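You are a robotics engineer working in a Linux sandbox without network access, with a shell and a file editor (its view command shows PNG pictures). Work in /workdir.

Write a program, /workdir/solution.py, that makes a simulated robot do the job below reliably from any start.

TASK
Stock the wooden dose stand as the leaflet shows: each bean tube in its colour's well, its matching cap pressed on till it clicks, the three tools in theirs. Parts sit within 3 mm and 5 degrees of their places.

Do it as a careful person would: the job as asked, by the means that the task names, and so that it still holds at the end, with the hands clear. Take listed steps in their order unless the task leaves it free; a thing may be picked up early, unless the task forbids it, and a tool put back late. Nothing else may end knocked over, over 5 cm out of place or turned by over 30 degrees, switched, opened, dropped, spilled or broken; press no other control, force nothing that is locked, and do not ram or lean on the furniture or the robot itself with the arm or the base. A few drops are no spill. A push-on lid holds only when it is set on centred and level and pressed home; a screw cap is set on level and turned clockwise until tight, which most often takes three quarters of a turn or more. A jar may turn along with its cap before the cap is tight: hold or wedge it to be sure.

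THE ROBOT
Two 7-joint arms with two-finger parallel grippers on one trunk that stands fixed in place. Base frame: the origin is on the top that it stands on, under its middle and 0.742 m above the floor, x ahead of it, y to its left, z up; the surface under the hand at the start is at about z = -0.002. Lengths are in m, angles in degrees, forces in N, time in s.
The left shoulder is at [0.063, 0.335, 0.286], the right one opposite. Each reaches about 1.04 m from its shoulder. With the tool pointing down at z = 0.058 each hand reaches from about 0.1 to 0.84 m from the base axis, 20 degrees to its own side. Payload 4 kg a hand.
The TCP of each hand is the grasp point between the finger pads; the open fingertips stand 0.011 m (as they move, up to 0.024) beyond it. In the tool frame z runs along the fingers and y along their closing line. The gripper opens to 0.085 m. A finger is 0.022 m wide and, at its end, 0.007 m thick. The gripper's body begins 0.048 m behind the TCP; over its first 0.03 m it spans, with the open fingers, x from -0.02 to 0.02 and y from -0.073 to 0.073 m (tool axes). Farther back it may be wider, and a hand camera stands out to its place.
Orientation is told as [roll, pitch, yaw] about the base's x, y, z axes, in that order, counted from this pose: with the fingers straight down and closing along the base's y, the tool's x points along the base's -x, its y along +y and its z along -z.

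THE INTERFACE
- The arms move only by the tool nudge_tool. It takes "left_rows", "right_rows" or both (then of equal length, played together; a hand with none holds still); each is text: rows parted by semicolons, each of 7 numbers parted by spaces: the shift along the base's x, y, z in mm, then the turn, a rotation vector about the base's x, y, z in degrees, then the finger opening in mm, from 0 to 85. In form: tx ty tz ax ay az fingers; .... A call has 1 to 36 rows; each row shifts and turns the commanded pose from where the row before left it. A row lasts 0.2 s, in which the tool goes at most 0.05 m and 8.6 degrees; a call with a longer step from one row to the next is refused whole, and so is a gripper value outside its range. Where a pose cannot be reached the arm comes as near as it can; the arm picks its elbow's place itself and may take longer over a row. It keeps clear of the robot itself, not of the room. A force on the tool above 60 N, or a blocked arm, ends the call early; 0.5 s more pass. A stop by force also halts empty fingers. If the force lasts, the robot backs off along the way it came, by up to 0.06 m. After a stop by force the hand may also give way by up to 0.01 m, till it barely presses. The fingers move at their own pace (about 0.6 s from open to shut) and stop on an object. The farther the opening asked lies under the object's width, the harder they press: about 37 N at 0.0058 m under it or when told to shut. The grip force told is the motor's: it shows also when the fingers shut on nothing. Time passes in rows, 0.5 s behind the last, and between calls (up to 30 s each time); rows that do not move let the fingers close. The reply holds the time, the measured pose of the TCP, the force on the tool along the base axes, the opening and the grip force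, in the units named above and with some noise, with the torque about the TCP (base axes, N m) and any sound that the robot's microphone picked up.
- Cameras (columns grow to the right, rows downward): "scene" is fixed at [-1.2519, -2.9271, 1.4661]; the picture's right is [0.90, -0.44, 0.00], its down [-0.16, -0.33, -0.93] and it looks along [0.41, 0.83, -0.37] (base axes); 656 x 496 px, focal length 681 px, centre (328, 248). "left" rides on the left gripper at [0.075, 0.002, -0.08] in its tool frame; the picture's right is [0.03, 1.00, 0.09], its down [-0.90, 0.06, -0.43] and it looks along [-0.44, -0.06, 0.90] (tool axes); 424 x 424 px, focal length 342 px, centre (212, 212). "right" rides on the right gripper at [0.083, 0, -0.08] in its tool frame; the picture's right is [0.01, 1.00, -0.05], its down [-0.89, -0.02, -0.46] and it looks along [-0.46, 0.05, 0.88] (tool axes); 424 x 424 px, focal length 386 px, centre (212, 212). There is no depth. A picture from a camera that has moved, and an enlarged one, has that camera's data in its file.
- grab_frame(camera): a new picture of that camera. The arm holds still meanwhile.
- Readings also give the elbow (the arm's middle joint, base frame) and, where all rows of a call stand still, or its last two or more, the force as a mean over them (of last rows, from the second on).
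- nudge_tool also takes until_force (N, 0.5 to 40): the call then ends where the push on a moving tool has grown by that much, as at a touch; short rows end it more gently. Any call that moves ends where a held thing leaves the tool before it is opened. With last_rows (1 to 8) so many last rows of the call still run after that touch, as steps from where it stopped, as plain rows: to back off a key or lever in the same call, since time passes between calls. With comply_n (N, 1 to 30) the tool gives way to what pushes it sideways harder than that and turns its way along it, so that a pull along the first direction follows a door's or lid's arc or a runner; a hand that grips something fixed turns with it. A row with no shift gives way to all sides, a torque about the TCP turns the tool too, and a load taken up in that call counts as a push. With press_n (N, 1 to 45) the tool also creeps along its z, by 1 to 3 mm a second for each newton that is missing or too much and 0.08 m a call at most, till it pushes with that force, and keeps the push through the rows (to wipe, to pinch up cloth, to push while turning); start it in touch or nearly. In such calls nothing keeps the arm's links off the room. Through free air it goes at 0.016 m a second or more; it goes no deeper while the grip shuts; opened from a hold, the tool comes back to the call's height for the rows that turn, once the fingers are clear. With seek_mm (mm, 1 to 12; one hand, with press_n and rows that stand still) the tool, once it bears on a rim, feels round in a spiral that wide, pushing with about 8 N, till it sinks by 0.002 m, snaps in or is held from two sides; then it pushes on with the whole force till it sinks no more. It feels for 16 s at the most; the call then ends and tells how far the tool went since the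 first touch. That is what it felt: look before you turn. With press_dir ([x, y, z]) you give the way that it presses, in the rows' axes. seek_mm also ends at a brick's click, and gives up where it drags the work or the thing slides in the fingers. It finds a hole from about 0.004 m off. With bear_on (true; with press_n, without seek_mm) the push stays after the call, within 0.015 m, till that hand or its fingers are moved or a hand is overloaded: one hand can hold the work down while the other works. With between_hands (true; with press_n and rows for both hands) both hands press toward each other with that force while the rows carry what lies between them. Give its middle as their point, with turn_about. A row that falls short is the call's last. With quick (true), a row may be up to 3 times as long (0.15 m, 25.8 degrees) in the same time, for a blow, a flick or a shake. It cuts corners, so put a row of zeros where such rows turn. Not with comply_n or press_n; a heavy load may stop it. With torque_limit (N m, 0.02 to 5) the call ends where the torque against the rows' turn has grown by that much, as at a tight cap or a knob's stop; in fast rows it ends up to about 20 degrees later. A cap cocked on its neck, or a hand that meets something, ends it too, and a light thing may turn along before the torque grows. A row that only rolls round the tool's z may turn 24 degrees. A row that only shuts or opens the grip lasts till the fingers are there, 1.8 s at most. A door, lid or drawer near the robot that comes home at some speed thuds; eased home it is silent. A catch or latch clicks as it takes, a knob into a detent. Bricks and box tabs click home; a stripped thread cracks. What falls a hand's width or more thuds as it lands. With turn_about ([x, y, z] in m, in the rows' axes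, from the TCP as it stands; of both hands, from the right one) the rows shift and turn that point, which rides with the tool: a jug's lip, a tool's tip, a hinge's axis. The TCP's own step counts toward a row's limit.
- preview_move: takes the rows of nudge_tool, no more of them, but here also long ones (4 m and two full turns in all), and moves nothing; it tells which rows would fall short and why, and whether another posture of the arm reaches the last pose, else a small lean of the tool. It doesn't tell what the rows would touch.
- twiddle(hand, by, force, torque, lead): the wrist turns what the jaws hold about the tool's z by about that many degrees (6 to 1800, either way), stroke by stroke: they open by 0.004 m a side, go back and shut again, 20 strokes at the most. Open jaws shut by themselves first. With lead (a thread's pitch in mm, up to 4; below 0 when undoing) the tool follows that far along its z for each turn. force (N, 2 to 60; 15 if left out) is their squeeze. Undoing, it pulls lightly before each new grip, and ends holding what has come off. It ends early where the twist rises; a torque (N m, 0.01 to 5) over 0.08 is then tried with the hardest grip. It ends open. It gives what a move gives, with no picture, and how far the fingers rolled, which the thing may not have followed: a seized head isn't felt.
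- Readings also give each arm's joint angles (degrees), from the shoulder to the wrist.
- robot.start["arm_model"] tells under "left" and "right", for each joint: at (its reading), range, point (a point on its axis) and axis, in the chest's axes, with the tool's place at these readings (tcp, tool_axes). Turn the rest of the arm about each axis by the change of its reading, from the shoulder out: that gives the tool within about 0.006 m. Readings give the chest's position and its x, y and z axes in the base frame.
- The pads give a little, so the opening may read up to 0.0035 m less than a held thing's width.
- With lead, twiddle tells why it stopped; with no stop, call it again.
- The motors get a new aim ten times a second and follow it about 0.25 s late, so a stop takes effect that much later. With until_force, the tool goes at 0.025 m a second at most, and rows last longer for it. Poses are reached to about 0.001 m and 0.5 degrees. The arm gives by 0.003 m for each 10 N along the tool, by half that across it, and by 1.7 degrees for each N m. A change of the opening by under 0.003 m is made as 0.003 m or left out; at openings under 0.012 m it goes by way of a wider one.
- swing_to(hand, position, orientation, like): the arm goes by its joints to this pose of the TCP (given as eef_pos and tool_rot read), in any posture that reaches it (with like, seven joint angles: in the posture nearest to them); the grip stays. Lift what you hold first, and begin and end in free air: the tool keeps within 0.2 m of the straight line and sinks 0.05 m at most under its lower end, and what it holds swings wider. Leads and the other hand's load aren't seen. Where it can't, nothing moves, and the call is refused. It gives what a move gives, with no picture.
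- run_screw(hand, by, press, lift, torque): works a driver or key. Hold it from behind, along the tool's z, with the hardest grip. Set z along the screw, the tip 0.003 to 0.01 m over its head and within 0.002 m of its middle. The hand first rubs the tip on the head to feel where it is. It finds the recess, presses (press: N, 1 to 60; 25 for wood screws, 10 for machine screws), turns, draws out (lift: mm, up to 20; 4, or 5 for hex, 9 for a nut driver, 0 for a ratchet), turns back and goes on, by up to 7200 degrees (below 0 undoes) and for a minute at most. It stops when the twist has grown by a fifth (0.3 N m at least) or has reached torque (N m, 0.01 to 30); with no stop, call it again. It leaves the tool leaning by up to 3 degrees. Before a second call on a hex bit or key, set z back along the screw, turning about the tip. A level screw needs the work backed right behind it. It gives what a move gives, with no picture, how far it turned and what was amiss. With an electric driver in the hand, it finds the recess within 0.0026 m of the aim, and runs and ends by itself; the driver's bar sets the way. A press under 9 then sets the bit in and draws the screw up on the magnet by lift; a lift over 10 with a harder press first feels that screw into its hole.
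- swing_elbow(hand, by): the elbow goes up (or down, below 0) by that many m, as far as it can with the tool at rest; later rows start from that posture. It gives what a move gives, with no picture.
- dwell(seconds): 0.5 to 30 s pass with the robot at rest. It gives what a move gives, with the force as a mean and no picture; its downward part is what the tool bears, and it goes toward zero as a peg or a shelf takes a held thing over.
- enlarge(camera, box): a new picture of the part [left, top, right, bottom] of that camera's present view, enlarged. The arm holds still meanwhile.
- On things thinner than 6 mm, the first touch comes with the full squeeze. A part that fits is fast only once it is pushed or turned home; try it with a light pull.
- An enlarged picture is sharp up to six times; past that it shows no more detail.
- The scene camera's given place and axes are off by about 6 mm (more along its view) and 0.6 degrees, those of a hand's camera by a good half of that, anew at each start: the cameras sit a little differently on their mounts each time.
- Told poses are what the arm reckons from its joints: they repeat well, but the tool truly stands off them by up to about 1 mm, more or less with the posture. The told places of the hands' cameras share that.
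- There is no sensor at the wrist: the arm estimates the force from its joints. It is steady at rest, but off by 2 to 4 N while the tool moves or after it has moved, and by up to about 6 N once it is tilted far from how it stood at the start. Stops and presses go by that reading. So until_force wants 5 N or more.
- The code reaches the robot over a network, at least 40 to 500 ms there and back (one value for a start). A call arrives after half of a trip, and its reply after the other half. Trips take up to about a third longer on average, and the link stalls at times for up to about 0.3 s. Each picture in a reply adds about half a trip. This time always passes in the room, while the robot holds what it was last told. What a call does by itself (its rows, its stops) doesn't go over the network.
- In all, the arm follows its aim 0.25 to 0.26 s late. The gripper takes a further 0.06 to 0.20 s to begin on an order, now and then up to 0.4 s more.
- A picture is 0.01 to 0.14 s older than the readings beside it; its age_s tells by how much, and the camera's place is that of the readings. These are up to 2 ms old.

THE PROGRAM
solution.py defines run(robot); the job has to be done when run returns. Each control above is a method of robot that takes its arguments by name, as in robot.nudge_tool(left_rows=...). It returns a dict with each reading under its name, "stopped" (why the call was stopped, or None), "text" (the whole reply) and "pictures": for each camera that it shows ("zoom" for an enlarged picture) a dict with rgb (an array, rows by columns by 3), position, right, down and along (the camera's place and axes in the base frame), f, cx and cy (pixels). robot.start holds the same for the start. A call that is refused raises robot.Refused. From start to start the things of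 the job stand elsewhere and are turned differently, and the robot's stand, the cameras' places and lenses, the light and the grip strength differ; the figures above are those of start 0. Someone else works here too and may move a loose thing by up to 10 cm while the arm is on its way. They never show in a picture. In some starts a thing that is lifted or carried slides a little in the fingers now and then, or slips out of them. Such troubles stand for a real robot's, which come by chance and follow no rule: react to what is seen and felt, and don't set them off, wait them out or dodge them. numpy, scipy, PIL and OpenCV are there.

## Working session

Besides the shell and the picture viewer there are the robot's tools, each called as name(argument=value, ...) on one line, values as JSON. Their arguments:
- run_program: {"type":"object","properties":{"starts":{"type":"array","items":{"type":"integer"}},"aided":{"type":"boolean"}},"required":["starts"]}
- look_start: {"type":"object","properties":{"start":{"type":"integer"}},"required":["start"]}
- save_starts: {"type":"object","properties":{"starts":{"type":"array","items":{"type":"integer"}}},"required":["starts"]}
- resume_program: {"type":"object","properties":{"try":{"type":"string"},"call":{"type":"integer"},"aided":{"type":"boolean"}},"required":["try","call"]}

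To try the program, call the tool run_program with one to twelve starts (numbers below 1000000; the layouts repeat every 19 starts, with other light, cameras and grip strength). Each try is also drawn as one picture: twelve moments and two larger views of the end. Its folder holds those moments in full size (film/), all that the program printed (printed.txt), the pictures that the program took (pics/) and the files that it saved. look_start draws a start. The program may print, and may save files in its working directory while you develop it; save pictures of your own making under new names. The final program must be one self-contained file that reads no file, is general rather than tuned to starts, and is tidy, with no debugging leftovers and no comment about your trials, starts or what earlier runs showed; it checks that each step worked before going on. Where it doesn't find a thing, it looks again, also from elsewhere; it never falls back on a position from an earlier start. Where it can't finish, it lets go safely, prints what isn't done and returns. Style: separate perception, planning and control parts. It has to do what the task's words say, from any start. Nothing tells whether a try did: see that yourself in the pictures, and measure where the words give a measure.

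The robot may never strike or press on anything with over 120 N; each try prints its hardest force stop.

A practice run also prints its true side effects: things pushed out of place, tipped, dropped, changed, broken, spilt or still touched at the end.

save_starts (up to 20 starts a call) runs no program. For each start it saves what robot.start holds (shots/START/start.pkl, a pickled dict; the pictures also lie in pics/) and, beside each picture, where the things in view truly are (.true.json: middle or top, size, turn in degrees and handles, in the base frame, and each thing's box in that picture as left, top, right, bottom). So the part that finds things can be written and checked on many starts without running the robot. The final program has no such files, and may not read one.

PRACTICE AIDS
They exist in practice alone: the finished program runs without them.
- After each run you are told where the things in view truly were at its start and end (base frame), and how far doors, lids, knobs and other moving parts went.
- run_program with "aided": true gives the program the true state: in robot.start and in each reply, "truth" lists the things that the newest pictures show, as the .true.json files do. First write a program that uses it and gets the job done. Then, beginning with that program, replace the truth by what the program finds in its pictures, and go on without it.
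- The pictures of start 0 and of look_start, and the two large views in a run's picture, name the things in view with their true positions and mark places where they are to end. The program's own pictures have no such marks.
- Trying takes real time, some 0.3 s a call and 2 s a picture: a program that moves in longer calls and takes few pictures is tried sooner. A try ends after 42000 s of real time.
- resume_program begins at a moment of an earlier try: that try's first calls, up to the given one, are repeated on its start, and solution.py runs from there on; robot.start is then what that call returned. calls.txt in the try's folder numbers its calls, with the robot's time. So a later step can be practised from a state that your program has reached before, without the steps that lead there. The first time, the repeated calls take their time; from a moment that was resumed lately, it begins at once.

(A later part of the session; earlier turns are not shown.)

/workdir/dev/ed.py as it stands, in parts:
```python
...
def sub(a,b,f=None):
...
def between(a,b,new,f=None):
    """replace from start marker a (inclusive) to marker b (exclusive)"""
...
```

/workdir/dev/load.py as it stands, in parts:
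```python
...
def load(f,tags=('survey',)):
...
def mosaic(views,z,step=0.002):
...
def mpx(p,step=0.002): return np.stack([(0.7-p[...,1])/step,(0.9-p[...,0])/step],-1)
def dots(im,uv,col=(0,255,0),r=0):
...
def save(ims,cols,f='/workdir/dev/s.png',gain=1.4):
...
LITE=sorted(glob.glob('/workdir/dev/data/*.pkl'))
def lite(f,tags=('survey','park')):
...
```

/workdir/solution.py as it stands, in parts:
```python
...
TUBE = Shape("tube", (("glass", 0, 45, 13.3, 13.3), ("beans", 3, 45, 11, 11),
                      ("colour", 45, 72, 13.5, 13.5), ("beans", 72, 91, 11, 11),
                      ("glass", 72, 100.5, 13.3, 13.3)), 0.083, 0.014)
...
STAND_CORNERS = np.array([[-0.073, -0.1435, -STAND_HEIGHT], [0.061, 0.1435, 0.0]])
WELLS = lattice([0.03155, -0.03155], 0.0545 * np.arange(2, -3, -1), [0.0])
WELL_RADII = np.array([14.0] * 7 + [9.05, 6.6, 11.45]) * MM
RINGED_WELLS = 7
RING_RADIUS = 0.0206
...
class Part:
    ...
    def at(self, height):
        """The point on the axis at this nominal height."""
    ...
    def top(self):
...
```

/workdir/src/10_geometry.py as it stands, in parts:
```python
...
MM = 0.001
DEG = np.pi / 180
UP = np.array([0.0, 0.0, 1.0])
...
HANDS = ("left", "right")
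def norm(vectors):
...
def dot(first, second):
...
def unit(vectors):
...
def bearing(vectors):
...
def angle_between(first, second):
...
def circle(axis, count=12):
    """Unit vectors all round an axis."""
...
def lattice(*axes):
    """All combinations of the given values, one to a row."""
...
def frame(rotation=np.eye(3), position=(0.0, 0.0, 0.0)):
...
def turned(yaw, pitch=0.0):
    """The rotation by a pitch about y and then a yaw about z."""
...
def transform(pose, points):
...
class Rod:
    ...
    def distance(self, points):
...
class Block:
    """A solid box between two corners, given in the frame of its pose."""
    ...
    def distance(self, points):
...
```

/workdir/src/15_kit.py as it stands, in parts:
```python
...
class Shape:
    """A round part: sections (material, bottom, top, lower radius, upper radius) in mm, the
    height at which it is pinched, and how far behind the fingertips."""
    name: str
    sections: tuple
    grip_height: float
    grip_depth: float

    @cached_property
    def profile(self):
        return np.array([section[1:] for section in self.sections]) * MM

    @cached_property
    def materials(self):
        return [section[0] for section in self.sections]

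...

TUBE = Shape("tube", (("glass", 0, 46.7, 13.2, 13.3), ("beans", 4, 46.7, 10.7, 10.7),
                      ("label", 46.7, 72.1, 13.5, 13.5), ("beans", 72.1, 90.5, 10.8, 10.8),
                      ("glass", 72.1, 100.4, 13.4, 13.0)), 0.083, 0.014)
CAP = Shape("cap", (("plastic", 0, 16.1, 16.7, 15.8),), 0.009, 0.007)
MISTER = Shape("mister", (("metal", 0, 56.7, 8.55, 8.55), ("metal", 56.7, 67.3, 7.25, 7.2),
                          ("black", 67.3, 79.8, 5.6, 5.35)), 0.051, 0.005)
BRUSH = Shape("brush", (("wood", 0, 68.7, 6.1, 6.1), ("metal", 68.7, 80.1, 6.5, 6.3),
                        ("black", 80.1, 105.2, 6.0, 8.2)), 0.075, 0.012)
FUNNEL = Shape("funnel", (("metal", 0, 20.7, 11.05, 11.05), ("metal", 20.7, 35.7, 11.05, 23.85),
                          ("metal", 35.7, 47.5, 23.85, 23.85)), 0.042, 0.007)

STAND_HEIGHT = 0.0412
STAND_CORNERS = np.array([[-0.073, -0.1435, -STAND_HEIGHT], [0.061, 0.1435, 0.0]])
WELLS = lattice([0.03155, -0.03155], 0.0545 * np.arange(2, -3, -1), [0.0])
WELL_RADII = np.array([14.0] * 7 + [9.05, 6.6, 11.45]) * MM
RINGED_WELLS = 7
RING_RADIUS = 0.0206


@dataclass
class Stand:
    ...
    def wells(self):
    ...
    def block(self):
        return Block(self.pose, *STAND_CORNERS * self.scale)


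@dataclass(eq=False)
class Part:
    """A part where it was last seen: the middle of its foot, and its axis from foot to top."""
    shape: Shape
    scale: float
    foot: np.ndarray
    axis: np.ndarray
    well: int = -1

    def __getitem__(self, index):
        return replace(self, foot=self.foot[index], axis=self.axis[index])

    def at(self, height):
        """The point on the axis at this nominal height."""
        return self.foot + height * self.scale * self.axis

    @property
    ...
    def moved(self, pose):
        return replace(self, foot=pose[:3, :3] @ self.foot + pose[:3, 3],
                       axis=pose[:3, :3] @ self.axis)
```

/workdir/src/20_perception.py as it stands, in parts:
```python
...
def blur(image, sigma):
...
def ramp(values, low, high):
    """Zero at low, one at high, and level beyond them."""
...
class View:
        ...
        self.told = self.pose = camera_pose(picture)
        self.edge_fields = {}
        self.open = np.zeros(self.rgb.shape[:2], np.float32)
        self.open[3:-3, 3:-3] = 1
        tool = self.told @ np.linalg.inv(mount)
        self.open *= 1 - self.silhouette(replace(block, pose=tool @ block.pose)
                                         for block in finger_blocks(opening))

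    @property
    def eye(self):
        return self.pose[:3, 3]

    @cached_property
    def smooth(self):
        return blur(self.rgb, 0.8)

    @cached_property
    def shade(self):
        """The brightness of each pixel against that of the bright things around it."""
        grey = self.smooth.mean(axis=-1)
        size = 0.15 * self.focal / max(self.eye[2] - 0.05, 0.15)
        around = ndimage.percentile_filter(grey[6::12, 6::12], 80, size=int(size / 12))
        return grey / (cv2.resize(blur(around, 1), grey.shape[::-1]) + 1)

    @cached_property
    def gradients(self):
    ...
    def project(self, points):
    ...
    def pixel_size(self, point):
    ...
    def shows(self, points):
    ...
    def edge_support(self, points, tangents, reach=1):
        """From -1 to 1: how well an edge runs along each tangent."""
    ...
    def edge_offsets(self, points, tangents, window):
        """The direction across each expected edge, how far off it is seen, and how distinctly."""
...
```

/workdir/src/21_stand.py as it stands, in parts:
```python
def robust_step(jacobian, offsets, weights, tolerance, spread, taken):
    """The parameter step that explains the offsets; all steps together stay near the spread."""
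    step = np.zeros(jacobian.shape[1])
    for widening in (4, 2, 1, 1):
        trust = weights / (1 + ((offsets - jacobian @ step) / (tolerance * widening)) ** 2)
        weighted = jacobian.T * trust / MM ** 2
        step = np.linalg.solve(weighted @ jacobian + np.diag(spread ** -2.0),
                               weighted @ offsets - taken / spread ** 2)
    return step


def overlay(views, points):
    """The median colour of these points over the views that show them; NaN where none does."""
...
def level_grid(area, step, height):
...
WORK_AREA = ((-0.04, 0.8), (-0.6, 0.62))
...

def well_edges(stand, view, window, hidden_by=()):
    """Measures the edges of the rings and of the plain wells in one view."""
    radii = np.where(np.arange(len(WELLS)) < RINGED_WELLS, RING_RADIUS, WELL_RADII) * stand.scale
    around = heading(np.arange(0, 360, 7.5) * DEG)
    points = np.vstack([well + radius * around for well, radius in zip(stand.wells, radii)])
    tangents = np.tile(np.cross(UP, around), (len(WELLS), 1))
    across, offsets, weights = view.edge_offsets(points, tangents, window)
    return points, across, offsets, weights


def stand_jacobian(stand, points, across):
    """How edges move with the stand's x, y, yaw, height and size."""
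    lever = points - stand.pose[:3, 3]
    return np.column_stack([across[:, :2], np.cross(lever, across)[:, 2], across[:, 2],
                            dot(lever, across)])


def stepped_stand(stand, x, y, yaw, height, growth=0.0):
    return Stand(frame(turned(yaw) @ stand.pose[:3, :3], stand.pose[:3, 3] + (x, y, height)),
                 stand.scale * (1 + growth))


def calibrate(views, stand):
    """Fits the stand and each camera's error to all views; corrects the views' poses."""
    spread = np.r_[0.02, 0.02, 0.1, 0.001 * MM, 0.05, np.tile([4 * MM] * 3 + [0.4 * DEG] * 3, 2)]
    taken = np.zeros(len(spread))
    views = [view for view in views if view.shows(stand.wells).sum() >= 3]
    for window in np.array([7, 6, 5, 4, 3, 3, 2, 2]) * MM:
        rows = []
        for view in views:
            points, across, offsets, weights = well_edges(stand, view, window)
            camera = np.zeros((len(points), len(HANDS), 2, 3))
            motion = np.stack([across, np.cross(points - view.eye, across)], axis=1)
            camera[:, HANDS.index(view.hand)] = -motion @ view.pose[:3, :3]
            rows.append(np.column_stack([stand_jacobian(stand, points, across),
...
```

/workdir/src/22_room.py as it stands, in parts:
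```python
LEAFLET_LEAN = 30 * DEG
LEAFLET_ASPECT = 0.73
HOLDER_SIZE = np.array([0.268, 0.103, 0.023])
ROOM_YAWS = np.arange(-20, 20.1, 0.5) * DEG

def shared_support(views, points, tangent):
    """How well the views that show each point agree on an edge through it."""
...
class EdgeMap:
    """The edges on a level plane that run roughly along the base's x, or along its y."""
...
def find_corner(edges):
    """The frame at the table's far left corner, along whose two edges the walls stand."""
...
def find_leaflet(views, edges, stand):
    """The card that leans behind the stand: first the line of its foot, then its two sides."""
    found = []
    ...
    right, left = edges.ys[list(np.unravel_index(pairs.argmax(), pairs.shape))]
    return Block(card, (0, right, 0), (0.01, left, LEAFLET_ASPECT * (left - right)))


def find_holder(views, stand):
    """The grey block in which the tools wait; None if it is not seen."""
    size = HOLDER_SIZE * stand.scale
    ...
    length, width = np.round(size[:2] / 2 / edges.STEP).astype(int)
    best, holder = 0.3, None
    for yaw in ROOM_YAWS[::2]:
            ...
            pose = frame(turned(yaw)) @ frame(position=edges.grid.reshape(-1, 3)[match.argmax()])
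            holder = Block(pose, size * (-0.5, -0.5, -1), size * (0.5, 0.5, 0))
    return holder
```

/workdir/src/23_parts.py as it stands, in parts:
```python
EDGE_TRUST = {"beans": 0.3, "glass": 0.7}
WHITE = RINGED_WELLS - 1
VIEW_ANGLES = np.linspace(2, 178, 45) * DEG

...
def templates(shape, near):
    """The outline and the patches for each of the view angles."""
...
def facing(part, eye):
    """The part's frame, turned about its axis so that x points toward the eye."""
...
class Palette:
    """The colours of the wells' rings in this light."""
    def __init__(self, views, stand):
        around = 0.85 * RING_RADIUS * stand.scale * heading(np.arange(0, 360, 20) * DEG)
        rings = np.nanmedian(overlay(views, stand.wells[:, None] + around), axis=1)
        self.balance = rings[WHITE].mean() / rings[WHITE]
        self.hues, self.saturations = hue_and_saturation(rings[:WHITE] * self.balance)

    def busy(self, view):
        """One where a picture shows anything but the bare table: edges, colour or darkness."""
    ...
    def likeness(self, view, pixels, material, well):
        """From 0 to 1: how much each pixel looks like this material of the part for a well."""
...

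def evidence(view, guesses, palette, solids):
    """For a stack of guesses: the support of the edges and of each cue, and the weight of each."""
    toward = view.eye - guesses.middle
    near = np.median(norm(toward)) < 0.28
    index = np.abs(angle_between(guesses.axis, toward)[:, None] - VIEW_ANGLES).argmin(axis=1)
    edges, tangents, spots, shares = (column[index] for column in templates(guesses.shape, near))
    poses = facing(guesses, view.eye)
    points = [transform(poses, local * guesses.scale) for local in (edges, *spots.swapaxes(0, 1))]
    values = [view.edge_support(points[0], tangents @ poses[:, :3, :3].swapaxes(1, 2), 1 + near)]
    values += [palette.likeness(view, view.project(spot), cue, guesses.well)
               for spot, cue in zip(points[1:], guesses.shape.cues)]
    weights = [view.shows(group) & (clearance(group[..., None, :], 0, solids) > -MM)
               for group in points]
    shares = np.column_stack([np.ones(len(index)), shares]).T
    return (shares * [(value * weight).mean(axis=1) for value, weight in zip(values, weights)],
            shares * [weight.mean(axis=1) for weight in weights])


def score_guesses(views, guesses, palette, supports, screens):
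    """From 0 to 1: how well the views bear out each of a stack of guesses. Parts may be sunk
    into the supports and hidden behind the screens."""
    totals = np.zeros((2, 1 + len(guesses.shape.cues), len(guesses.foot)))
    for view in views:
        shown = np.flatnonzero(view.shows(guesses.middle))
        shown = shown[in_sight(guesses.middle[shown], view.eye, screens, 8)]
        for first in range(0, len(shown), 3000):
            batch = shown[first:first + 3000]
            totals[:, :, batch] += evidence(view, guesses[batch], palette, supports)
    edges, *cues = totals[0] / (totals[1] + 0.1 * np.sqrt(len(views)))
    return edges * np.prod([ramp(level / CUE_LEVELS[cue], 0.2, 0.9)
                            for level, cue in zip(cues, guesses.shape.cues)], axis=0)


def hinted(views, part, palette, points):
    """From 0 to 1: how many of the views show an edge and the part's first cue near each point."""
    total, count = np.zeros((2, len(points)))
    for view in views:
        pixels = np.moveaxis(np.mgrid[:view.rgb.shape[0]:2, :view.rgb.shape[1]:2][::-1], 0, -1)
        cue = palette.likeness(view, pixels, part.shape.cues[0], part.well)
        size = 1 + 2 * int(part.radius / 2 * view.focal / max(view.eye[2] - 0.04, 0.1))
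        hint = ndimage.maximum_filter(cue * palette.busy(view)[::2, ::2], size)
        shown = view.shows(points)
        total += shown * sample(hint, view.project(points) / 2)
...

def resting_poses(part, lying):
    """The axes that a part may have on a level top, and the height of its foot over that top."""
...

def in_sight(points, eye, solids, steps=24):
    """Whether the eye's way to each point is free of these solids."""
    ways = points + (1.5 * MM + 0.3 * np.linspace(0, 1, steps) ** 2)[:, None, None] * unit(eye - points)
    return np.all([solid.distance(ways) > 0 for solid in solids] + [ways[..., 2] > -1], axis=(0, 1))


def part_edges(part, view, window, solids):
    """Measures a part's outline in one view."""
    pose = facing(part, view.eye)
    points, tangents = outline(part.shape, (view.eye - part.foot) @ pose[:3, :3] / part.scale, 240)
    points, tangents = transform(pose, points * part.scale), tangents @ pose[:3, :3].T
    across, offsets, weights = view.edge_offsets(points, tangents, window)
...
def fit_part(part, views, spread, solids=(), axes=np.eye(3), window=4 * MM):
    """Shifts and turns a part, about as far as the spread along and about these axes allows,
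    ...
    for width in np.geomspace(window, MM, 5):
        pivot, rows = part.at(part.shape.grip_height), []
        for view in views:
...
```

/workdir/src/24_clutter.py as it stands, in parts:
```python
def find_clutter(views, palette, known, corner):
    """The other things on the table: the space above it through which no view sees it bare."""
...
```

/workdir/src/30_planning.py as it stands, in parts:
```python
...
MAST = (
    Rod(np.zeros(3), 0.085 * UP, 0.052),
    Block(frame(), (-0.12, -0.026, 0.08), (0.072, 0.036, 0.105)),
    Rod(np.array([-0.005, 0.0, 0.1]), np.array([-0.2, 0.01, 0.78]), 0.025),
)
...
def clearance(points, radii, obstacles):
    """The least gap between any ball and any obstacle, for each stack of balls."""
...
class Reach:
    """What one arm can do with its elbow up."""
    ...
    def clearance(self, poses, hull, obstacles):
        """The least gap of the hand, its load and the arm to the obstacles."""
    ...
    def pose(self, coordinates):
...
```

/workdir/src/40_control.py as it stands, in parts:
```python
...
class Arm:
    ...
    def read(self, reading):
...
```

View /workdir/dev/s.png

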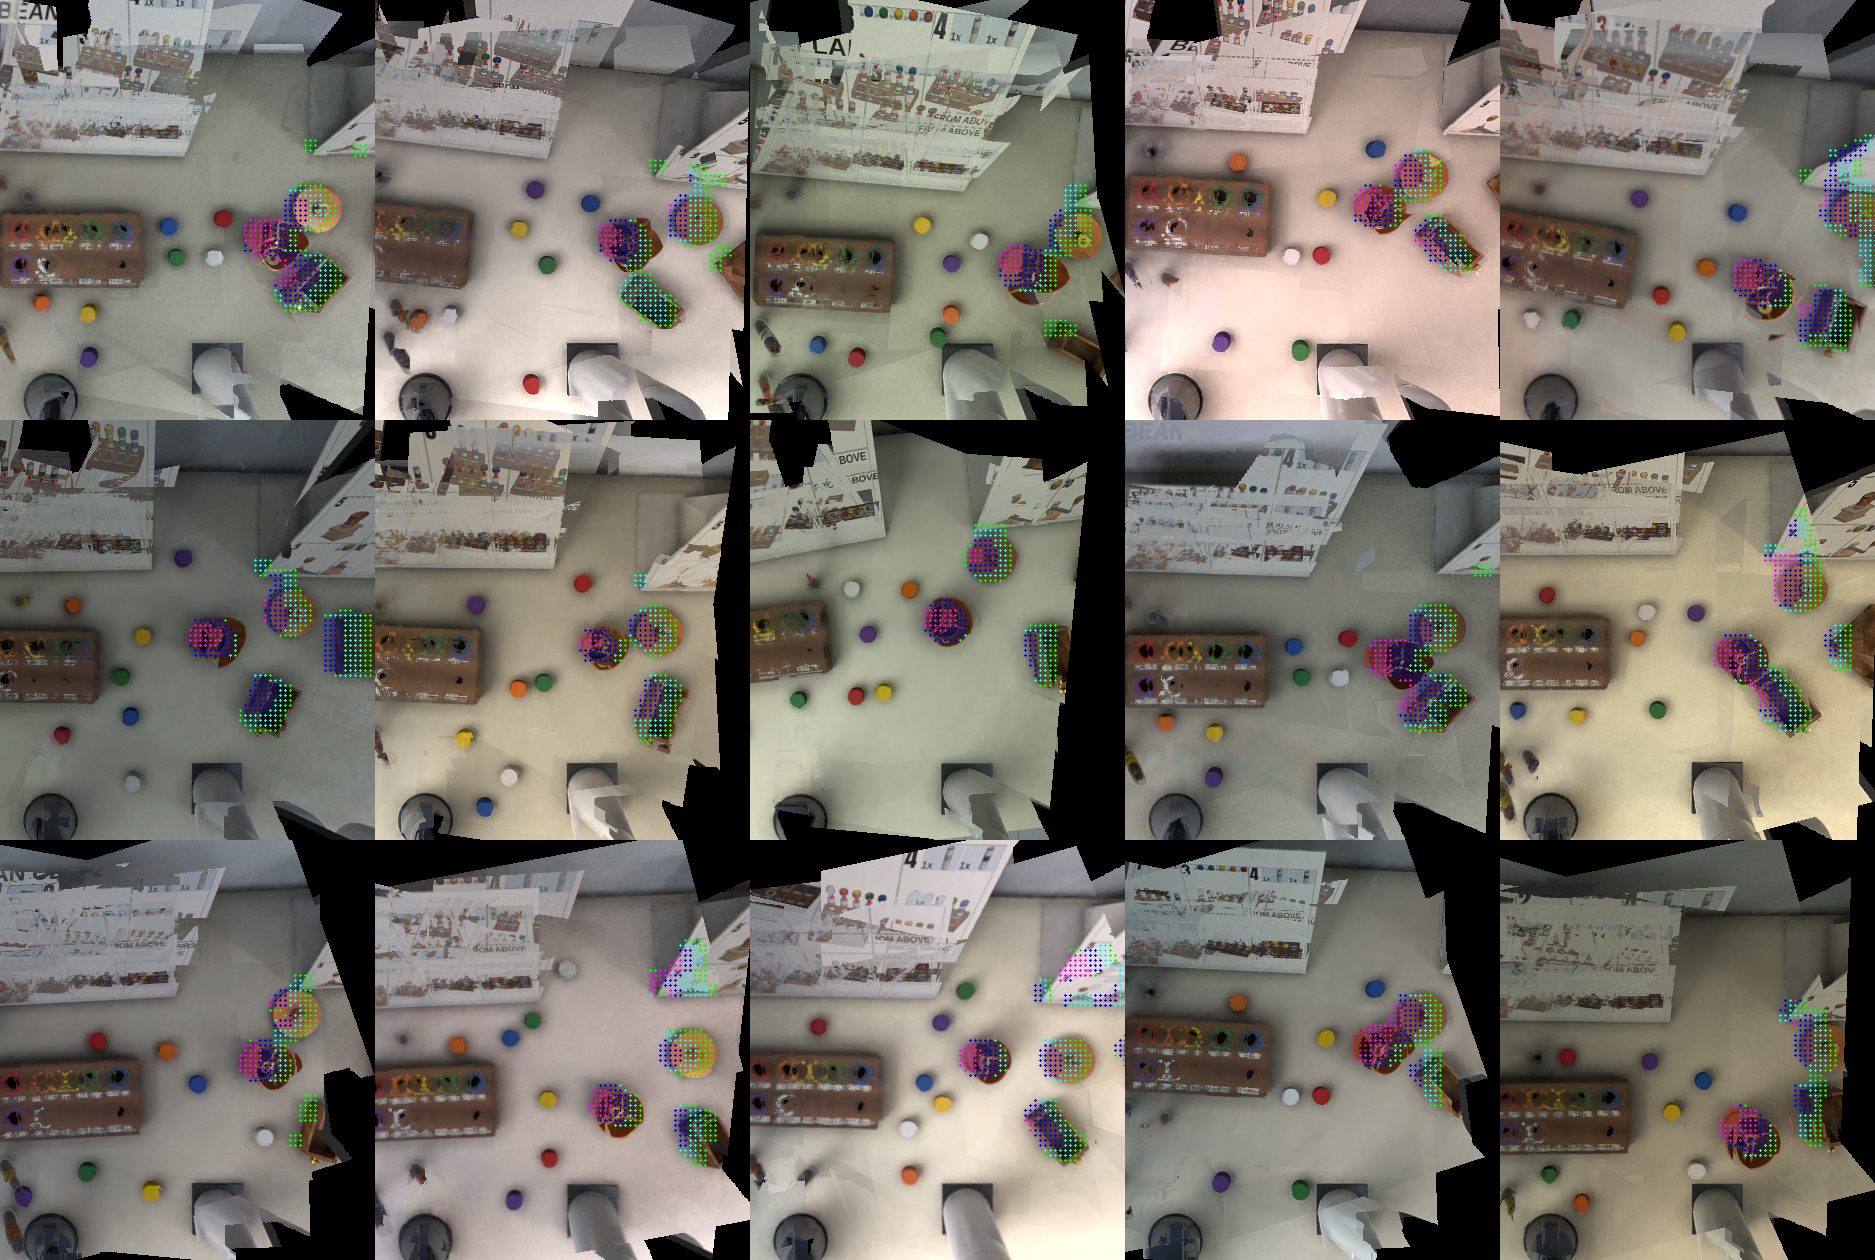

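```bash
cd /workdir
python3 - <<'E'
exec(open('/workdir/dev/ed.py').read())
# kit
sub('''    """A round part: sections (material, bottom, top, lower radius, upper radius) in mm, the
    height at which it is pinched, and how far behind the fingertips."""
    name: str
    sections: tuple
    grip_height: float
    grip_depth: float
''','''    """A kind of round part."""
    name: str
    sections: tuple       # each: material, bottom, top, lower radius, upper radius, in mm
    grip_height: float    # where it is pinched
    grip_depth: float     # how far the fingertips reach past that point
    seat_height: float    # where its foot ends up, from the stand's top
    seat_depth: float     # how far it slides into its seat
    clear_score: float    # what it scores in pictures that show it well
''')
between('TUBE = Shape(','STAND_HEIGHT =','''TUBE = Shape("tube", (("glass", 0, 46.7, 13.2, 13.3), ("beans", 4, 46.7, 10.7, 10.7),
                      ("label", 46.7, 72.1, 13.5, 13.5), ("beans", 72.1, 90.5, 10.8, 10.8),
                      ("glass", 72.1, 100.4, 13.4, 13.0)), 0.083, 0.014, -0.028, 0.028, 0.58)
CAP = Shape("cap", (("plastic", 0, 16.1, 16.7, 15.8),), 0.009, 0.007, 0.062, 0.0095, 0.78)
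MISTER = Shape("mister", (("metal", 0, 56.7, 8.55, 8.55), ("metal", 56.7, 67.3, 7.25, 7.2),
                          ("black", 67.3, 79.8, 5.6, 5.35)), 0.051, 0.005, -0.0265, 0.0265, 0.5)
BRUSH = Shape("brush", (("wood", 0, 68.7, 6.1, 6.1), ("metal", 68.7, 80.1, 6.5, 6.3),
                        ("black", 80.1, 105.2, 6.0, 8.2)), 0.075, 0.012, -0.0265, 0.0265, 0.42)
FUNNEL = Shape("funnel", (("metal", 0, 20.7, 11.05, 11.05), ("metal", 20.7, 35.7, 11.05, 23.8),
                          ("metal", 35.7, 47.5, 23.8, 23.5)), 0.042, 0.007, -0.017, 0.017, 0.7)
CAP_BORE = 0.0135

COLOURS = ("red", "orange", "yellow", "green", "blue", "purple", "white")
WHITE = COLOURS.index("white")

# The leaflet's steps, as shape and well: each row's tubes and then their caps, at last the tools.
STEPS = ([(shape, well) for row in (range(5), (5, 6)) for shape in (TUBE, CAP) for well in row]
         + [(FUNNEL, 9), (BRUSH, 8), (MISTER, 7)])

''')
sub("RINGED_WELLS = 7\n","")
sub("WHITE = RINGED_WELLS - 1\n","")
sub('''        return Block(self.pose, *STAND_CORNERS * self.scale)
''','''        return Block(self.pose, *STAND_CORNERS * self.scale)

    def seat(self, shape, well):
        """The part as it is to stand in the end."""
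        foot = self.wells[well] + shape.seat_height * self.scale * UP
        return Part(shape, self.scale, foot, UP, well)
''')
sub('''    well: int = -1
''','''    well: int
''')
sub('''    @property
    def middle(self):''','''    @property
    def step(self):
        return self.shape, self.well

    @property
    def grip(self):
        return self.at(self.shape.grip_height)

    @property
    def middle(self):''')
between('''    @property
    def grip_width(self):''','''    @property
    def rod''','')
sub("pivot, rows = part.at(part.shape.grip_height), []","pivot, rows = part.grip, []")
sub('''                       axis=pose[:3, :3] @ self.axis)
''','''                       axis=pose[:3, :3] @ self.axis)

    def distance_to(self, other):
        return max(norm(self.foot - other.foot), norm(self.top - other.top))
''')
# stand
between('def well_edges(','def stand_jacobian','''def well_outline(stand):
    """Points and tangents on the edges of the coloured rings and of the plain wells."""
    radii = np.where(np.arange(len(WELLS)) < len(COLOURS), RING_RADIUS, WELL_RADII) * stand.scale
    around = circle(UP, 48)
    points = np.vstack([well + radius * around for well, radius in zip(stand.wells, radii)])
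    return points, np.tile(np.cross(UP, around), (len(WELLS), 1))


''')
sub('''            points, across, offsets, weights = well_edges(stand, view, window)
''','''            points, tangents = well_outline(stand)
            across, offsets, weights = view.edge_offsets(points, tangents, window)
''')
sub('''    views = [view for view in views if view.shows(stand.wells).sum() >= 3]
    for window in np.array([7, 6, 5, 4, 3, 3, 2, 2]) * MM:
        rows = []
        for view in views:
''','''    for window in np.array([7, 6, 5, 4, 3, 3, 2, 2]) * MM:
        rows = []
        for view in (view for view in views if view.shows(stand.wells).sum() >= 3):
''')
sub('''def calibrate(views''','''def fit_stand(stand, views, solids):
    """Shifts and turns the stand on the table till its wells lie on the edges in the views."""
    spread, taken = np.array([2 * MM, 2 * MM, 0.5 * DEG]), np.zeros(3)
    for window in np.array([5, 4, 3, 2, 1.5]) * MM:
        points, tangents = well_outline(stand)
        rows = []
        for view in views:
            across, offsets, weights = view.edge_offsets(points, tangents, window)
            rows.append(np.column_stack([stand_jacobian(stand, points, across)[:, :3], offsets,
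                                         weights * in_sight(points, view.eye, solids)]))
        rows = np.vstack(rows)
        step = robust_step(rows[:, :3], rows[:, 3], rows[:, 4] / 5, window / 3, spread, taken)
        taken += step
        stand = stepped_stand(stand, *step)
    return stand


def calibrate(views''')
sub("yaw, height, growth=0.0","yaw, height=0.0, growth=0.0")
between('def in_sight(','def part_edges','')
sub('''def robust_step(''','''def in_sight(points, eye, solids, steps=24):
    """Whether the eye's way to each point is free of these solids, tried in so many steps."""
    lengths = 1.5 * MM + 0.3 * np.linspace(0, 1, steps) ** 2
    ways = points + np.minimum.outer(lengths, norm(eye - points))[..., None] * unit(eye - points)
    free = np.ones(points.shape[:-1], bool)
    for solid in solids:
        free &= (solid.distance(ways) > 0).all(axis=0)
    return free


def robust_step(''')
# room
sub('''    return Block(card, (0, right, 0), (0.01, left, LEAFLET_ASPECT * (left - right)))
''','''    return Block(card, (0, right, 0), (LEAFLET_PROP, left, LEAFLET_ASPECT * (left - right)))


def find_next_leaflet(views, leaflet):
    """Another job's card to the right, by its leaning edge; a list of one, or of none."""
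    yaw, up = bearing(leaflet.pose[:3, 0]), leaflet.pose[:3, 2]
    places = lattice(np.arange(-0.12, 0.15, 2 * MM), leaflet.low[1] - np.arange(0.05, 0.4, 2 * MM), [0])
    feet = leaflet.pose[:3, 3] + places @ turned(yaw).T
    support = np.mean([shared_support(views, feet + length * up, up)
                       for length in np.linspace(0.005, 0.2, 16)], axis=0)
    support *= np.mean([shared_support(views, feet - length * leaflet.pose[:3, 1], leaflet.pose[:3, 1])
                        for length in np.linspace(0.005, 0.05, 6)], axis=0) > 0.15
    card = Block(frame(leaflet.pose[:3, :3], feet[support.argmax()]), (-0.01, -0.45, 0),
                 (LEAFLET_PROP, 0.005, 0.33))
    return [card] if support.max() > 0.3 else []
''')
sub("LEAFLET_ASPECT = 0.73\n","LEAFLET_ASPECT = 0.73\nLEAFLET_PROP = 0.12\n")
sub('''wait; None if it is not seen."""''','''wait; a list of one, or of none."""''')
sub("best, holder = 0.3, None","best, holder = 0.3, []")
sub("holder = Block(pose, size * (-0.5, -0.5, -1), size * (0.5, 0.5, 0))","holder = [Block(pose, size * (-0.5, -0.5, -1), size * (0.5, 0.5, 0))]")
sub("ROOM_YAWS =","HOLDER_DEPTH = 0.017\nROOM_YAWS =")
# scoring
between('def evidence(','def hinted','''def evidence(view, guesses, palette, solids):
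    """For a stack of guesses: the support of the edges and of each cue, and the weight of each."""
    toward = view.eye - guesses.middle
    near = np.median(norm(toward)) < 0.28
    index = np.abs(angle_between(guesses.axis, toward)[:, None] - VIEW_ANGLES).argmin(axis=1)
    edges, tangents, spots, shares = (column[index] for column in templates(guesses.shape, near))
    poses = facing(guesses, view.eye)
    points = [transform(poses, local * guesses.scale) for local in (edges, *spots.swapaxes(0, 1))]
    values = [view.edge_support(points[0], tangents @ poses[:, :3, :3].swapaxes(1, 2), 1 + near)]
    values += [palette.likeness(view, view.project(spot), cue, guesses.well)
               for spot, cue in zip(points[1:], guesses.shape.cues)]
    if guesses.shape is CAP and guesses.well != WHITE:
        around = view.project(1.5 * points[0][:, ::4] - 0.5 * guesses.middle[:, None])
        spill = palette.likeness(view, around, "plastic", guesses.well).mean(axis=1, keepdims=True)
        values[1] *= ramp(spill, 0.9, 0.55)
    steps = 24 if len(index) == 1 else 1
    weights = [view.shows(group) & in_sight(group, view.eye, solids, steps) for group in points]
    shares = np.column_stack([np.ones(len(index)), shares]).T
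    return (shares * [(value * weight).mean(axis=1) for value, weight in zip(values, weights)],
            shares * [weight.mean(axis=1) for weight in weights])


def score_guesses(views, guesses, palette, solids, screens=()):
    """How well the views bear out each of a stack of guesses; about 1 for a clear part. It may
    be sunk into the solids and hidden behind the screens."""
    levels = np.array([[CUE_LEVELS[cue]] for cue in guesses.shape.cues])
    support, weight = totals = np.zeros((2, 1 + len(levels), len(guesses.foot)))
    for view in views:
        shown = np.flatnonzero(view.shows(guesses.middle))
        for first in range(0, len(shown), 2000):
            batch = shown[first:first + 2000]
            batch = batch[in_sight(guesses[batch].middle, view.eye, screens, 8)]
            if len(batch):
                totals[:, :, batch] += evidence(view, guesses[batch], palette, solids)
    edges = support[0] / (weight[0] + 0.1 * np.sqrt(len(views)))
    cues = (support[1:] / levels + 0.04) / (weight[1:] + 0.05)
    return edges * ramp(cues, 0.25, 0.95).prod(axis=0) / guesses.shape.clear_score


''')
sub('''        hint = ndimage.maximum_filter(cue * palette.busy(view)[::2, ::2], size)
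''','''        hint = blur(ndimage.maximum_filter(cue * palette.busy(view)[::2, ::2], size), size / 4)
''')
sub("show an edge and the part's first cue near each point","show the part's first cue near each point")
between('def resting_poses(','def part_edges','''def lying_slope(shape):
    """How far the axis rises from foot to top when a part lies on its side."""
    return max(np.arctan2(shape.profile[:, 3] - shape.profile[0, 2], shape.profile[:, 1]).max(), 0)


''')
E
cat > src/25_scene.py <<'E'
RESTING = np.array([4 * MM, 4 * MM, 0.3 * MM, 0.2 * DEG, 0.2 * DEG, 6 * DEG])
LEANING = np.array([4 * MM, 4 * MM, 4 * MM, 6 * DEG, 6 * DEG, 6 * DEG])
PINCHED = np.array([2 * MM, 0.5 * MM, 2 * MM, 0.7 * DEG, 3 * DEG, 0.7 * DEG])
FAINT, CLEAR = 0.45, 0.75


class Scene:
    """What is known of the room, of the table and of the things on it."""

    def __init__(self, views, stand, posts):
        self.stand = stand
        self.posts = posts
        self.palette = Palette(views, stand)
        edges = EdgeMap(views, stand.table_height)
        self.corner = find_corner(edges)
        leaflet = find_leaflet(views, edges, stand)
        self.leaflets = [leaflet, *find_next_leaflet(views, leaflet)]
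        self.holder = []
        self.clutter = []
        self.parts = {}

    @property
    def floor(self):
        return self.stand.table_height

    @property
    def supports(self):
        return [self.stand.block, *self.holder]

    @property
    def screens(self):
        return [*self.leaflets, *self.posts]

    @property
    def walls(self):
        return [Block(self.corner, (-2, 0.008, -1), (1, 1, 2)),
                Block(self.corner, (0.008, -2, -1), (1, 1, 2))]

    def rods(self, *but):
        return [part.rod for step, part in self.parts.items() if step not in but]

    def obstacles(self, *but):
        return [*self.supports, *self.screens, *self.walls, *self.clutter, *self.rods(*but)]

    def is_seated(self, step):
        part, seat = self.parts[step], self.stand.seat(*step)
        return norm(part.middle - seat.middle) < 3 * MM and angle_between(part.axis, UP) < 5 * DEG

    def survey(self, views):
        """Takes stock of the whole table."""
        self.holder = find_holder(views, self.stand)
        self.update(views, FAINT + 0.1)
        known = [*self.supports, *self.screens, *self.rods()]
        self.clutter = [find_clutter(views, self.palette, known, self.corner)]

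    def update(self, views, least_score):
        """Checks the loose parts that the views show, and looks for those that are missing."""
        for step, part in list(self.parts.items()):
            if not self.is_seated(step) and sum(view.shows(part.middle) for view in views) >= 2:
                self.follow(step, views)
        for step in sorted(STEPS, key=lambda step: (step[0] is FUNNEL, step[1] >= WHITE)):
            if step not in self.parts:
                score, part = self.find(step, views)
                if score >= least_score:
                    self.parts[step] = part

    def bases(self, part):
        """The points that a part may rest on: of the table, the stand, the holder, their wells."""
        table = level_grid(WORK_AREA, 3 * MM, self.floor).reshape(-1, 3)
        points = [table[clearance(table[:, None], 0, [*self.walls, *self.supports]) > 2 * MM],
                  [self.stand.seat(part.shape, well).foot for well in range(len(WELLS))]]
        for block in self.supports:
            points.append(table[block.distance(table) < MM] * (1, 1, 0) + block.pose[2, 3] * UP)
        if self.holder and part.shape is not CAP:
            points.append(points[-1] - HOLDER_DEPTH * part.scale * UP)
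        return np.vstack(points)

    def attitudes(self, part):
        """Places of a part's first cue, axes and freedom: upright, lying, upside down, leaning."""
        shape, bases, slope = part.shape, self.bases(part), lying_slope(part.shape)
        lying = shape.profile[0, 2] * np.cos(slope) + shape.cue_height * np.sin(slope)
        sideways = turned(np.arange(0, 360, 9) * DEG, np.pi / 2 - slope)[:, :, 2]
        for height, axes in ((shape.cue_height, [UP]), (shape.height - shape.cue_height, [-UP]),
                             (lying, sideways)):
            yield bases + height * part.scale * UP, np.array(axes), RESTING
        space = lattice(*(np.arange(*span, 5 * MM) for span in (*WORK_AREA, (0.01, 0.13))))
        spiral = turned(np.arange(400) * 137.5 * DEG, np.arccos(np.linspace(1, -1, 400)))
        yield space + self.floor * UP, spiral[:, :, 2], LEANING

    def find(self, step, views):
        """The score and the pose of the best match for a part in the views."""
        part = self.stand.seat(*step)
        best = (0.0, part)
        for places, axes, freedom in self.attitudes(part):
            hints = hinted(views, part, self.palette, places)
            places = places[np.argsort(-hints)[:(hints > 0.4).sum()]]
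            free = clearance(places[:, None], 0, [*self.screens, *self.rods((TUBE, part.well))])
            places = places[free > 0.3 * part.radius][:150000 // len(axes)]
            feet = places[:, None] - part.shape.cue_height * part.scale * axes
            guesses = replace(part, foot=feet.reshape(-1, 3), axis=np.tile(axes, (len(places), 1)))
            score, match = self.best_match(guesses, views, freedom, 4)
            if score > best[0] + 0.08:
                best = (score, match)
            if best[0] >= CLEAR:
                break
        return best

    def best_match(self, guesses, views, freedom, tries, axes=np.eye(3), costs=0.0):
        """Fits the best few distinct guesses; the score and the pose of the best fit."""
        scores = score_guesses(views, guesses, self.palette, self.supports, self.screens) - costs
        solids = [*self.supports, *self.screens, *self.rods(guesses.step)]
        best = (0.0, None)
        for _ in range(tries):
            if scores.max(initial=0) <= 0.5 * best[0]:
                break
            guess = guesses[scores.argmax()]
            scores[np.maximum(norm(guesses.foot - guess.foot), norm(guesses.top - guess.top))
                   < 5 * MM] = 0
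            showing = [view for view in views if view.shows(guess.middle)]
            part = fit_part(guess, showing, freedom, solids, axes)
            score = score_guesses(views, part[None], self.palette, solids)[0]
            if score > best[0]:
                best = (score, part)
        return best

    def follow(self, step, views):
        """Measures a part anew about where it was, or forgets it if it is not there."""
        part = self.parts[step]
        shifts = level_grid(((-6 * MM, 6 * MM),) * 2, 2 * MM, 0.0).reshape(-1, 3)
        guesses = replace(part, foot=part.foot + shifts, axis=np.tile(part.axis, (len(shifts), 1)))
        score, part = self.best_match(guesses, views, RESTING, 1)
        if score < FAINT:
            del self.parts[step]
            return False
        self.parts[step] = right_way_round(part, views) if part.shape is CAP else part
        return True

    def follow_load(self, load, view, tool):
        """A held part, in the tool frame, after it may have slid in the fingers."""
        x, z, angle = lattice(*[np.arange(-10, 11, 2) * MM] * 2, np.arange(-21, 22, 3) * DEG).T
        axes = turned(0, angle) @ load.axis
        feet = load.grip + np.column_stack([x, 0 * x, z]) - norm(load.grip - load.foot) * axes
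        guesses = replace(load, foot=transform(tool, feet), axis=axes @ tool[:3, :3].T)
        score, seen = self.best_match(guesses, [view], PINCHED, 1, tool[:3, :3],
                                      8 * np.hypot(x, z) + 0.3 * np.abs(angle))
        if score < FAINT / 2:
            return load
        expected = load.moved(tool)
        slips = np.array([seen.foot - expected.foot, seen.top - expected.top])
        slid = norm(np.cross(slips, unit(np.array([seen.foot, seen.top]) - view.eye))).max() > MM
        return seen.moved(np.linalg.inv(tool)) if slid else load

    def follow_stand(self, views, solids=(), guess=None):
        """Measures the stand anew, with the parts in it; False if it is not where it was."""
        solids = [*solids, *self.rods()]
        stand = fit_stand(guess or self.stand, views, solids)
        if not self.palette.confirms(stand, views, solids):
            return False
        motion = stand.pose @ np.linalg.inv(self.stand.pose)
        self.parts = {step: part.moved(motion) if self.is_seated(step) else part
                      for step, part in self.parts.items()}
        self.stand = stand
        return True


E
python3 - <<'E'
exec(open('/workdir/dev/ed.py').read())
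between('''        around = 0.85 * RING_RADIUS''','''        self.balance''','''        rings = np.nanmedian(overlay(views, stand.rings), axis=1)
''')
sub('''    @property
    def table_height(self):''','''    @property
    def rings(self):
        """Points on the coloured ring round each tube's well."""
        return self.wells[:len(COLOURS), None] + 0.85 * RING_RADIUS * self.scale * circle(UP, 18)

    @property
    def table_height(self):''')
sub('''    def busy(self, view):''','''    def confirms(self, stand, views, solids):
        """Whether the views show the edges and the colours of the rings where they should be."""
        points, tangents = well_outline(stand)
        edges, colours = [0.0] * 5, [1.0] * 3
        for view in views:
            seen = view.shows(points) & in_sight(points, view.eye, solids)
            edges.extend(view.edge_support(points, tangents)[seen])
            for well, ring in enumerate(stand.rings):
                seen = view.shows(ring) & in_sight(ring, view.eye, solids)
                colours.extend(self.likeness(view, view.project(ring), "plastic", well)[seen])
        return np.mean(edges) > 0.45 and np.mean(colours) > 0.5

    def busy(self, view):''')
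sub('''def lying_slope(''','''def right_way_round(cap, views):
    """The cap, turned over if close views show its hollow in the face that was taken for its top."""
    around, votes = circle(cap.axis, 36), 0.0
    for view in (view for view in views if view.pixel_size(cap.middle) < 0.6 * MM):
        side = dot(unit(view.eye - cap.middle), cap.axis)
        bore = (cap.top if side > 0 else cap.foot) + CAP_BORE * cap.scale * around
        support = view.edge_support(bore, np.cross(cap.axis, around)).mean()
        votes += side * (abs(side) > 0.4) * (support - 0.5)
    return replace(cap, foot=cap.top, axis=-cap.axis) if votes > 0 else cap


def lying_slope(''')
E
cat > dev/scene_t.py <<'E'
exec(open('/workdir/dev/load.py').read())
TP=pickle.load(open('/workdir/dev/true.pkl','rb')); ims=[]
of=Scene.find
def find(self,step,views):
    t0=time.time(); s,p=of(self,step,views); t=TP[f].get((step[0].name,step[1]),p.foot); e=norm(p.foot-t)/MM
    if s<0.8 or e>2 or p.axis[2]<0.99 or time.time()-t0>4: print('   ',step[0].name,step[1],'%.2f err %.1f az %.2f %.0fs'%(s,e,p.axis[2],time.time()-t0))
    return s,p
Scene.find=find
for f in LITE[int(sys.argv[1])::2]:
    d,V=lite(f); s=d['stand']; t0=time.time()
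    R=[Reach(d['start']['arm_model'][h],np.array(d['start']['chest position'])) for h in HANDS]
    S=Scene([v for v in V if v.eye[2]>0.4],s,[*MAST,*R[0].column,*R[1].column]); t1=time.time(); S.survey(V)
    print(f[-10:],len(S.parts),'%.0f+%.0fs'%(t1-t0,time.time()-t1),[b.pose[:2,3].round(3) for b in S.leaflets[1:]],S.holder[0].pose[:2,3].round(3),flush=True)
    m=mosaic([v for v in V if v.eye[2]>0.4],s.table_height)*1.2
    for b in S.leaflets[1:]: dots(m,mpx(b.pose[:3,3]),(255,0,0),3)
    ims.append(m[30:300,400:])
save(ims,8,f'/tmp/m{sys.argv[1]}.png',gain=1)
E
(python3 dev/scene_t.py 0 > /tmp/o1 2>&1 & python3 dev/scene_t.py 1 > /tmp/o2 2>&1; wait; cat /tmp/o1 /tmp/o2); python3 -c "
import cv2,numpy as np; cv2.imwrite('/workdir/dev/s.png',np.vstack([cv2.imread(f'/tmp/m{i}.png') for i in (0,1)]))"
```

```text
Still running in the background as job /tmp/bash_jobs.1000/492cfc04e02d (pid 25751).
```

```bash
cat /tmp/o1 /tmp/o2; top -bn1 | head -12
```

```text
    cap 1 1.05 err 0.7 az 1.00 5s
    tube 6 1.04 err 0.8 az 1.00 10s
    cap 6 0.95 err 1.1 az 1.00 10s
    brush 8 1.53 err 0.9 az 1.00 8s
    mister 7 0.99 err 0.2 az 1.00 8s
    funnel 9 1.08 err 1.8 az 1.00 11s
/009_0.pkl 17 3+86s [array([ 0.494, -0.522])] [0.365 0.201]
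    tube 6 1.14 err 0.7 az 1.00 8s
    cap 6 0.98 err 0.5 az 1.00 7s
    brush 8 1.47 err 0.8 az 1.00 7s
    mister 7 1.14 err 1.0 az 1.00 6s
    funnel 9 1.09 err 1.1 az 1.00 9s
009_12.pkl 17 3+71s [array([ 0.375, -0.511])] [0.359 0.183]
    tube 1 1.10 err 1.4 az 1.00 4s
    tube 3 0.75 err 2.2 az 1.00 1s
    cap 1 1.06 err 0.6 az 1.00 4s
    tube 5 1.10 err 259.3 az 1.00 83s
    cap 5 1.10 err 0.3 az 1.00 4s
    tube 6 0.88 err 2.5 az 1.00 9s
    cap 6 0.89 err 1.3 az 1.00 9s
    brush 8 1.31 err 1.7 az 1.00 7s
    mister 7 1.05 err 1.5 az 1.00 7s
    funnel 9 0.88 err 1.2 az 1.00 10s
009_16.pkl 17 3+162s [array([ 0.434, -0.504])] [0.388 0.231]
    cap 1 1.10 err 0.6 az 1.00 5s
    tube 6 1.12 err 0.2 az 1.00 8s
    cap 6 0.89 err 0.4 az 1.00 8s
    brush 8 1.32 err 0.6 az 1.00 5s
    mister 7 1.08 err 0.8 az 1.00 5s
    funnel 9 1.06 err 1.0 az 1.00 8s
/009_5.pkl 17 3+71s [array([ 0.464, -0.43 ])] [0.385 0.307]
    cap 1 1.06 err 0.7 az 1.00 4s
    tube 6 1.07 err 0.8 az 1.00 7s
    cap 6 0.90 err 0.5 az 1.00 7s
    brush 8 1.52 err 1.0 az 1.00 5s
    mister 7 1.08 err 0.3 az 1.00 5s
    funnel 9 1.00 err 2.2 az 1.00 7s
/013_0.pkl 17 2+62s [array([ 0.498, -0.524])] [0.363 0.201]
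    cap 1 1.11 err 0.8 az 1.00 5s
    tube 6 1.11 err 1.4 az 1.00 8s
    cap 6 0.86 err 0.9 az 1.00 7s
    brush 8 1.60 err 0.3 az 1.00 6s
    mister 7 1.08 err 0.6 az 1.00 6s
    funnel 9 1.05 err 1.4 az 1.00 8s
014_21.pkl 17 2+72s [array([ 0.505, -0.494])] [0.33  0.238]
    tube 1 1.09 err 0.7 az 1.00 4s
    cap 1 1.06 err 0.5 az 1.00 6s
    tube 6 1.23 err 0.3 az 1.00 10s
    cap 6 0.88 err 0.0 az 1.00 9s
    brush 8 1.44 err 0.8 az 1.00 8s
    mister 7 1.06 err 1.1 az 1.00 7s
    funnel 9 1.06 err 1.4 az 1.00 12s
009_11.pkl 17 3+85s [array([ 0.447, -0.46 ])] [0.418 0.283]
    tube 1 1.27 err 1.2 az 1.00 5s
    cap 1 1.07 err 0.8 az 1.00 5s
    tube 6 1.04 err 0.7 az 1.00 8s
    cap 6 0.93 err 1.2 az 1.00 9s
    brush 8 1.38 err 0.8 az 1.00 6s
    mister 7 1.09 err 1.0 az 1.00 6s
    funnel 9 0.92 err 1.5 az 1.00 10s
009_14.pkl 17 3+75s [array([ 0.486, -0.472])] [0.445 0.224]
    cap 1 1.12 err 0.6 az 1.00 6s
    tube 6 0.90 err 0.8 az 1.00 8s
    cap 6 0.85 err 0.0 az 1.00 8s
    brush 8 1.31 err 0.3 az 1.00 6s
    mister 7 0.88 err 0.3 az 1.00 6s
    funnel 9 1.03 err 2.0 az 1.00 8s
/009_4.pkl 17 3+78s [array([ 0.491, -0.421])] [0.371 0.308]
    tube 4 0.71 err 0.3 az 1.00 66s
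    cap 1 1.09 err 0.9 az 1.00 4s
    tube 6 1.00 err 0.5 az 1.00 7s
    cap 6 1.01 err 1.4 az 1.00 8s
    brush 8 1.18 err 1.4 az 1.00 5s
    mister 7 0.87 err 0.7 az 1.00 4s
    funnel 9 1.00 err 4.0 az 1.00 7s
/009_6.pkl 17 3+131s [array([ 0.58 , -0.352])] [0.389 0.361]
    tube 4 0.67 err 0.9 az 1.00 65s
    cap 1 1.09 err 1.3 az 1.00 5s
    tube 6 0.99 err 3.1 az 1.00 8s
    cap 6 0.98 err 1.1 az 1.00 8s
    brush 8 1.46 err 1.6 az 1.00 5s
    mister 7 0.96 err 1.2 az 1.00 5s
    funnel 9 1.03 err 0.9 az 1.00 10s
014_20.pkl 17 3+138s [array([ 0.524, -0.442])] [0.393 0.305]
top - 15:48:48 up  2:07,  0 users,  load average: 2.30, 2.26, 2.11
Tasks: 84 total, 3 running, 81 sleep, 0 d-sleep, 0 stopped, 0 zombie
%Cpu(s):100.0 us,  0.0 sy,  0.0 ni,  0.0 id,  0.0 wa,  0.0 hi,  0.0 si,  0.0 st 
MiB Mem :   3984.7 total,   2283.3 free,   1318.7 used,    606.2 buff/cache     
MiB Swap:      0.0 total,      0.0 free,      0.0 used.   2666.0 avail Mem 

  PID USER      PR  NI    VIRT    RES    SHR S  %CPU  %MEM     TIME+ COMMAND
25759 agent     20   0 1007944 548164  56808 R  99.2  13.4   9:44.86 python3.13
25760 agent     20   0 1022784 563820  56760 R  94.3  13.8   9:46.28 python3.13
    1 root      10 -10   65984  13760  10196 S   0.0   0.3   0:40.36 process_a+
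    2 root      20   0       0      0      0 S   0.0   0.0   0:00.00 kthreadd
    3 root      20   0       0      0      0 S   0.0   0.0   0:00.00 pool_work+
```

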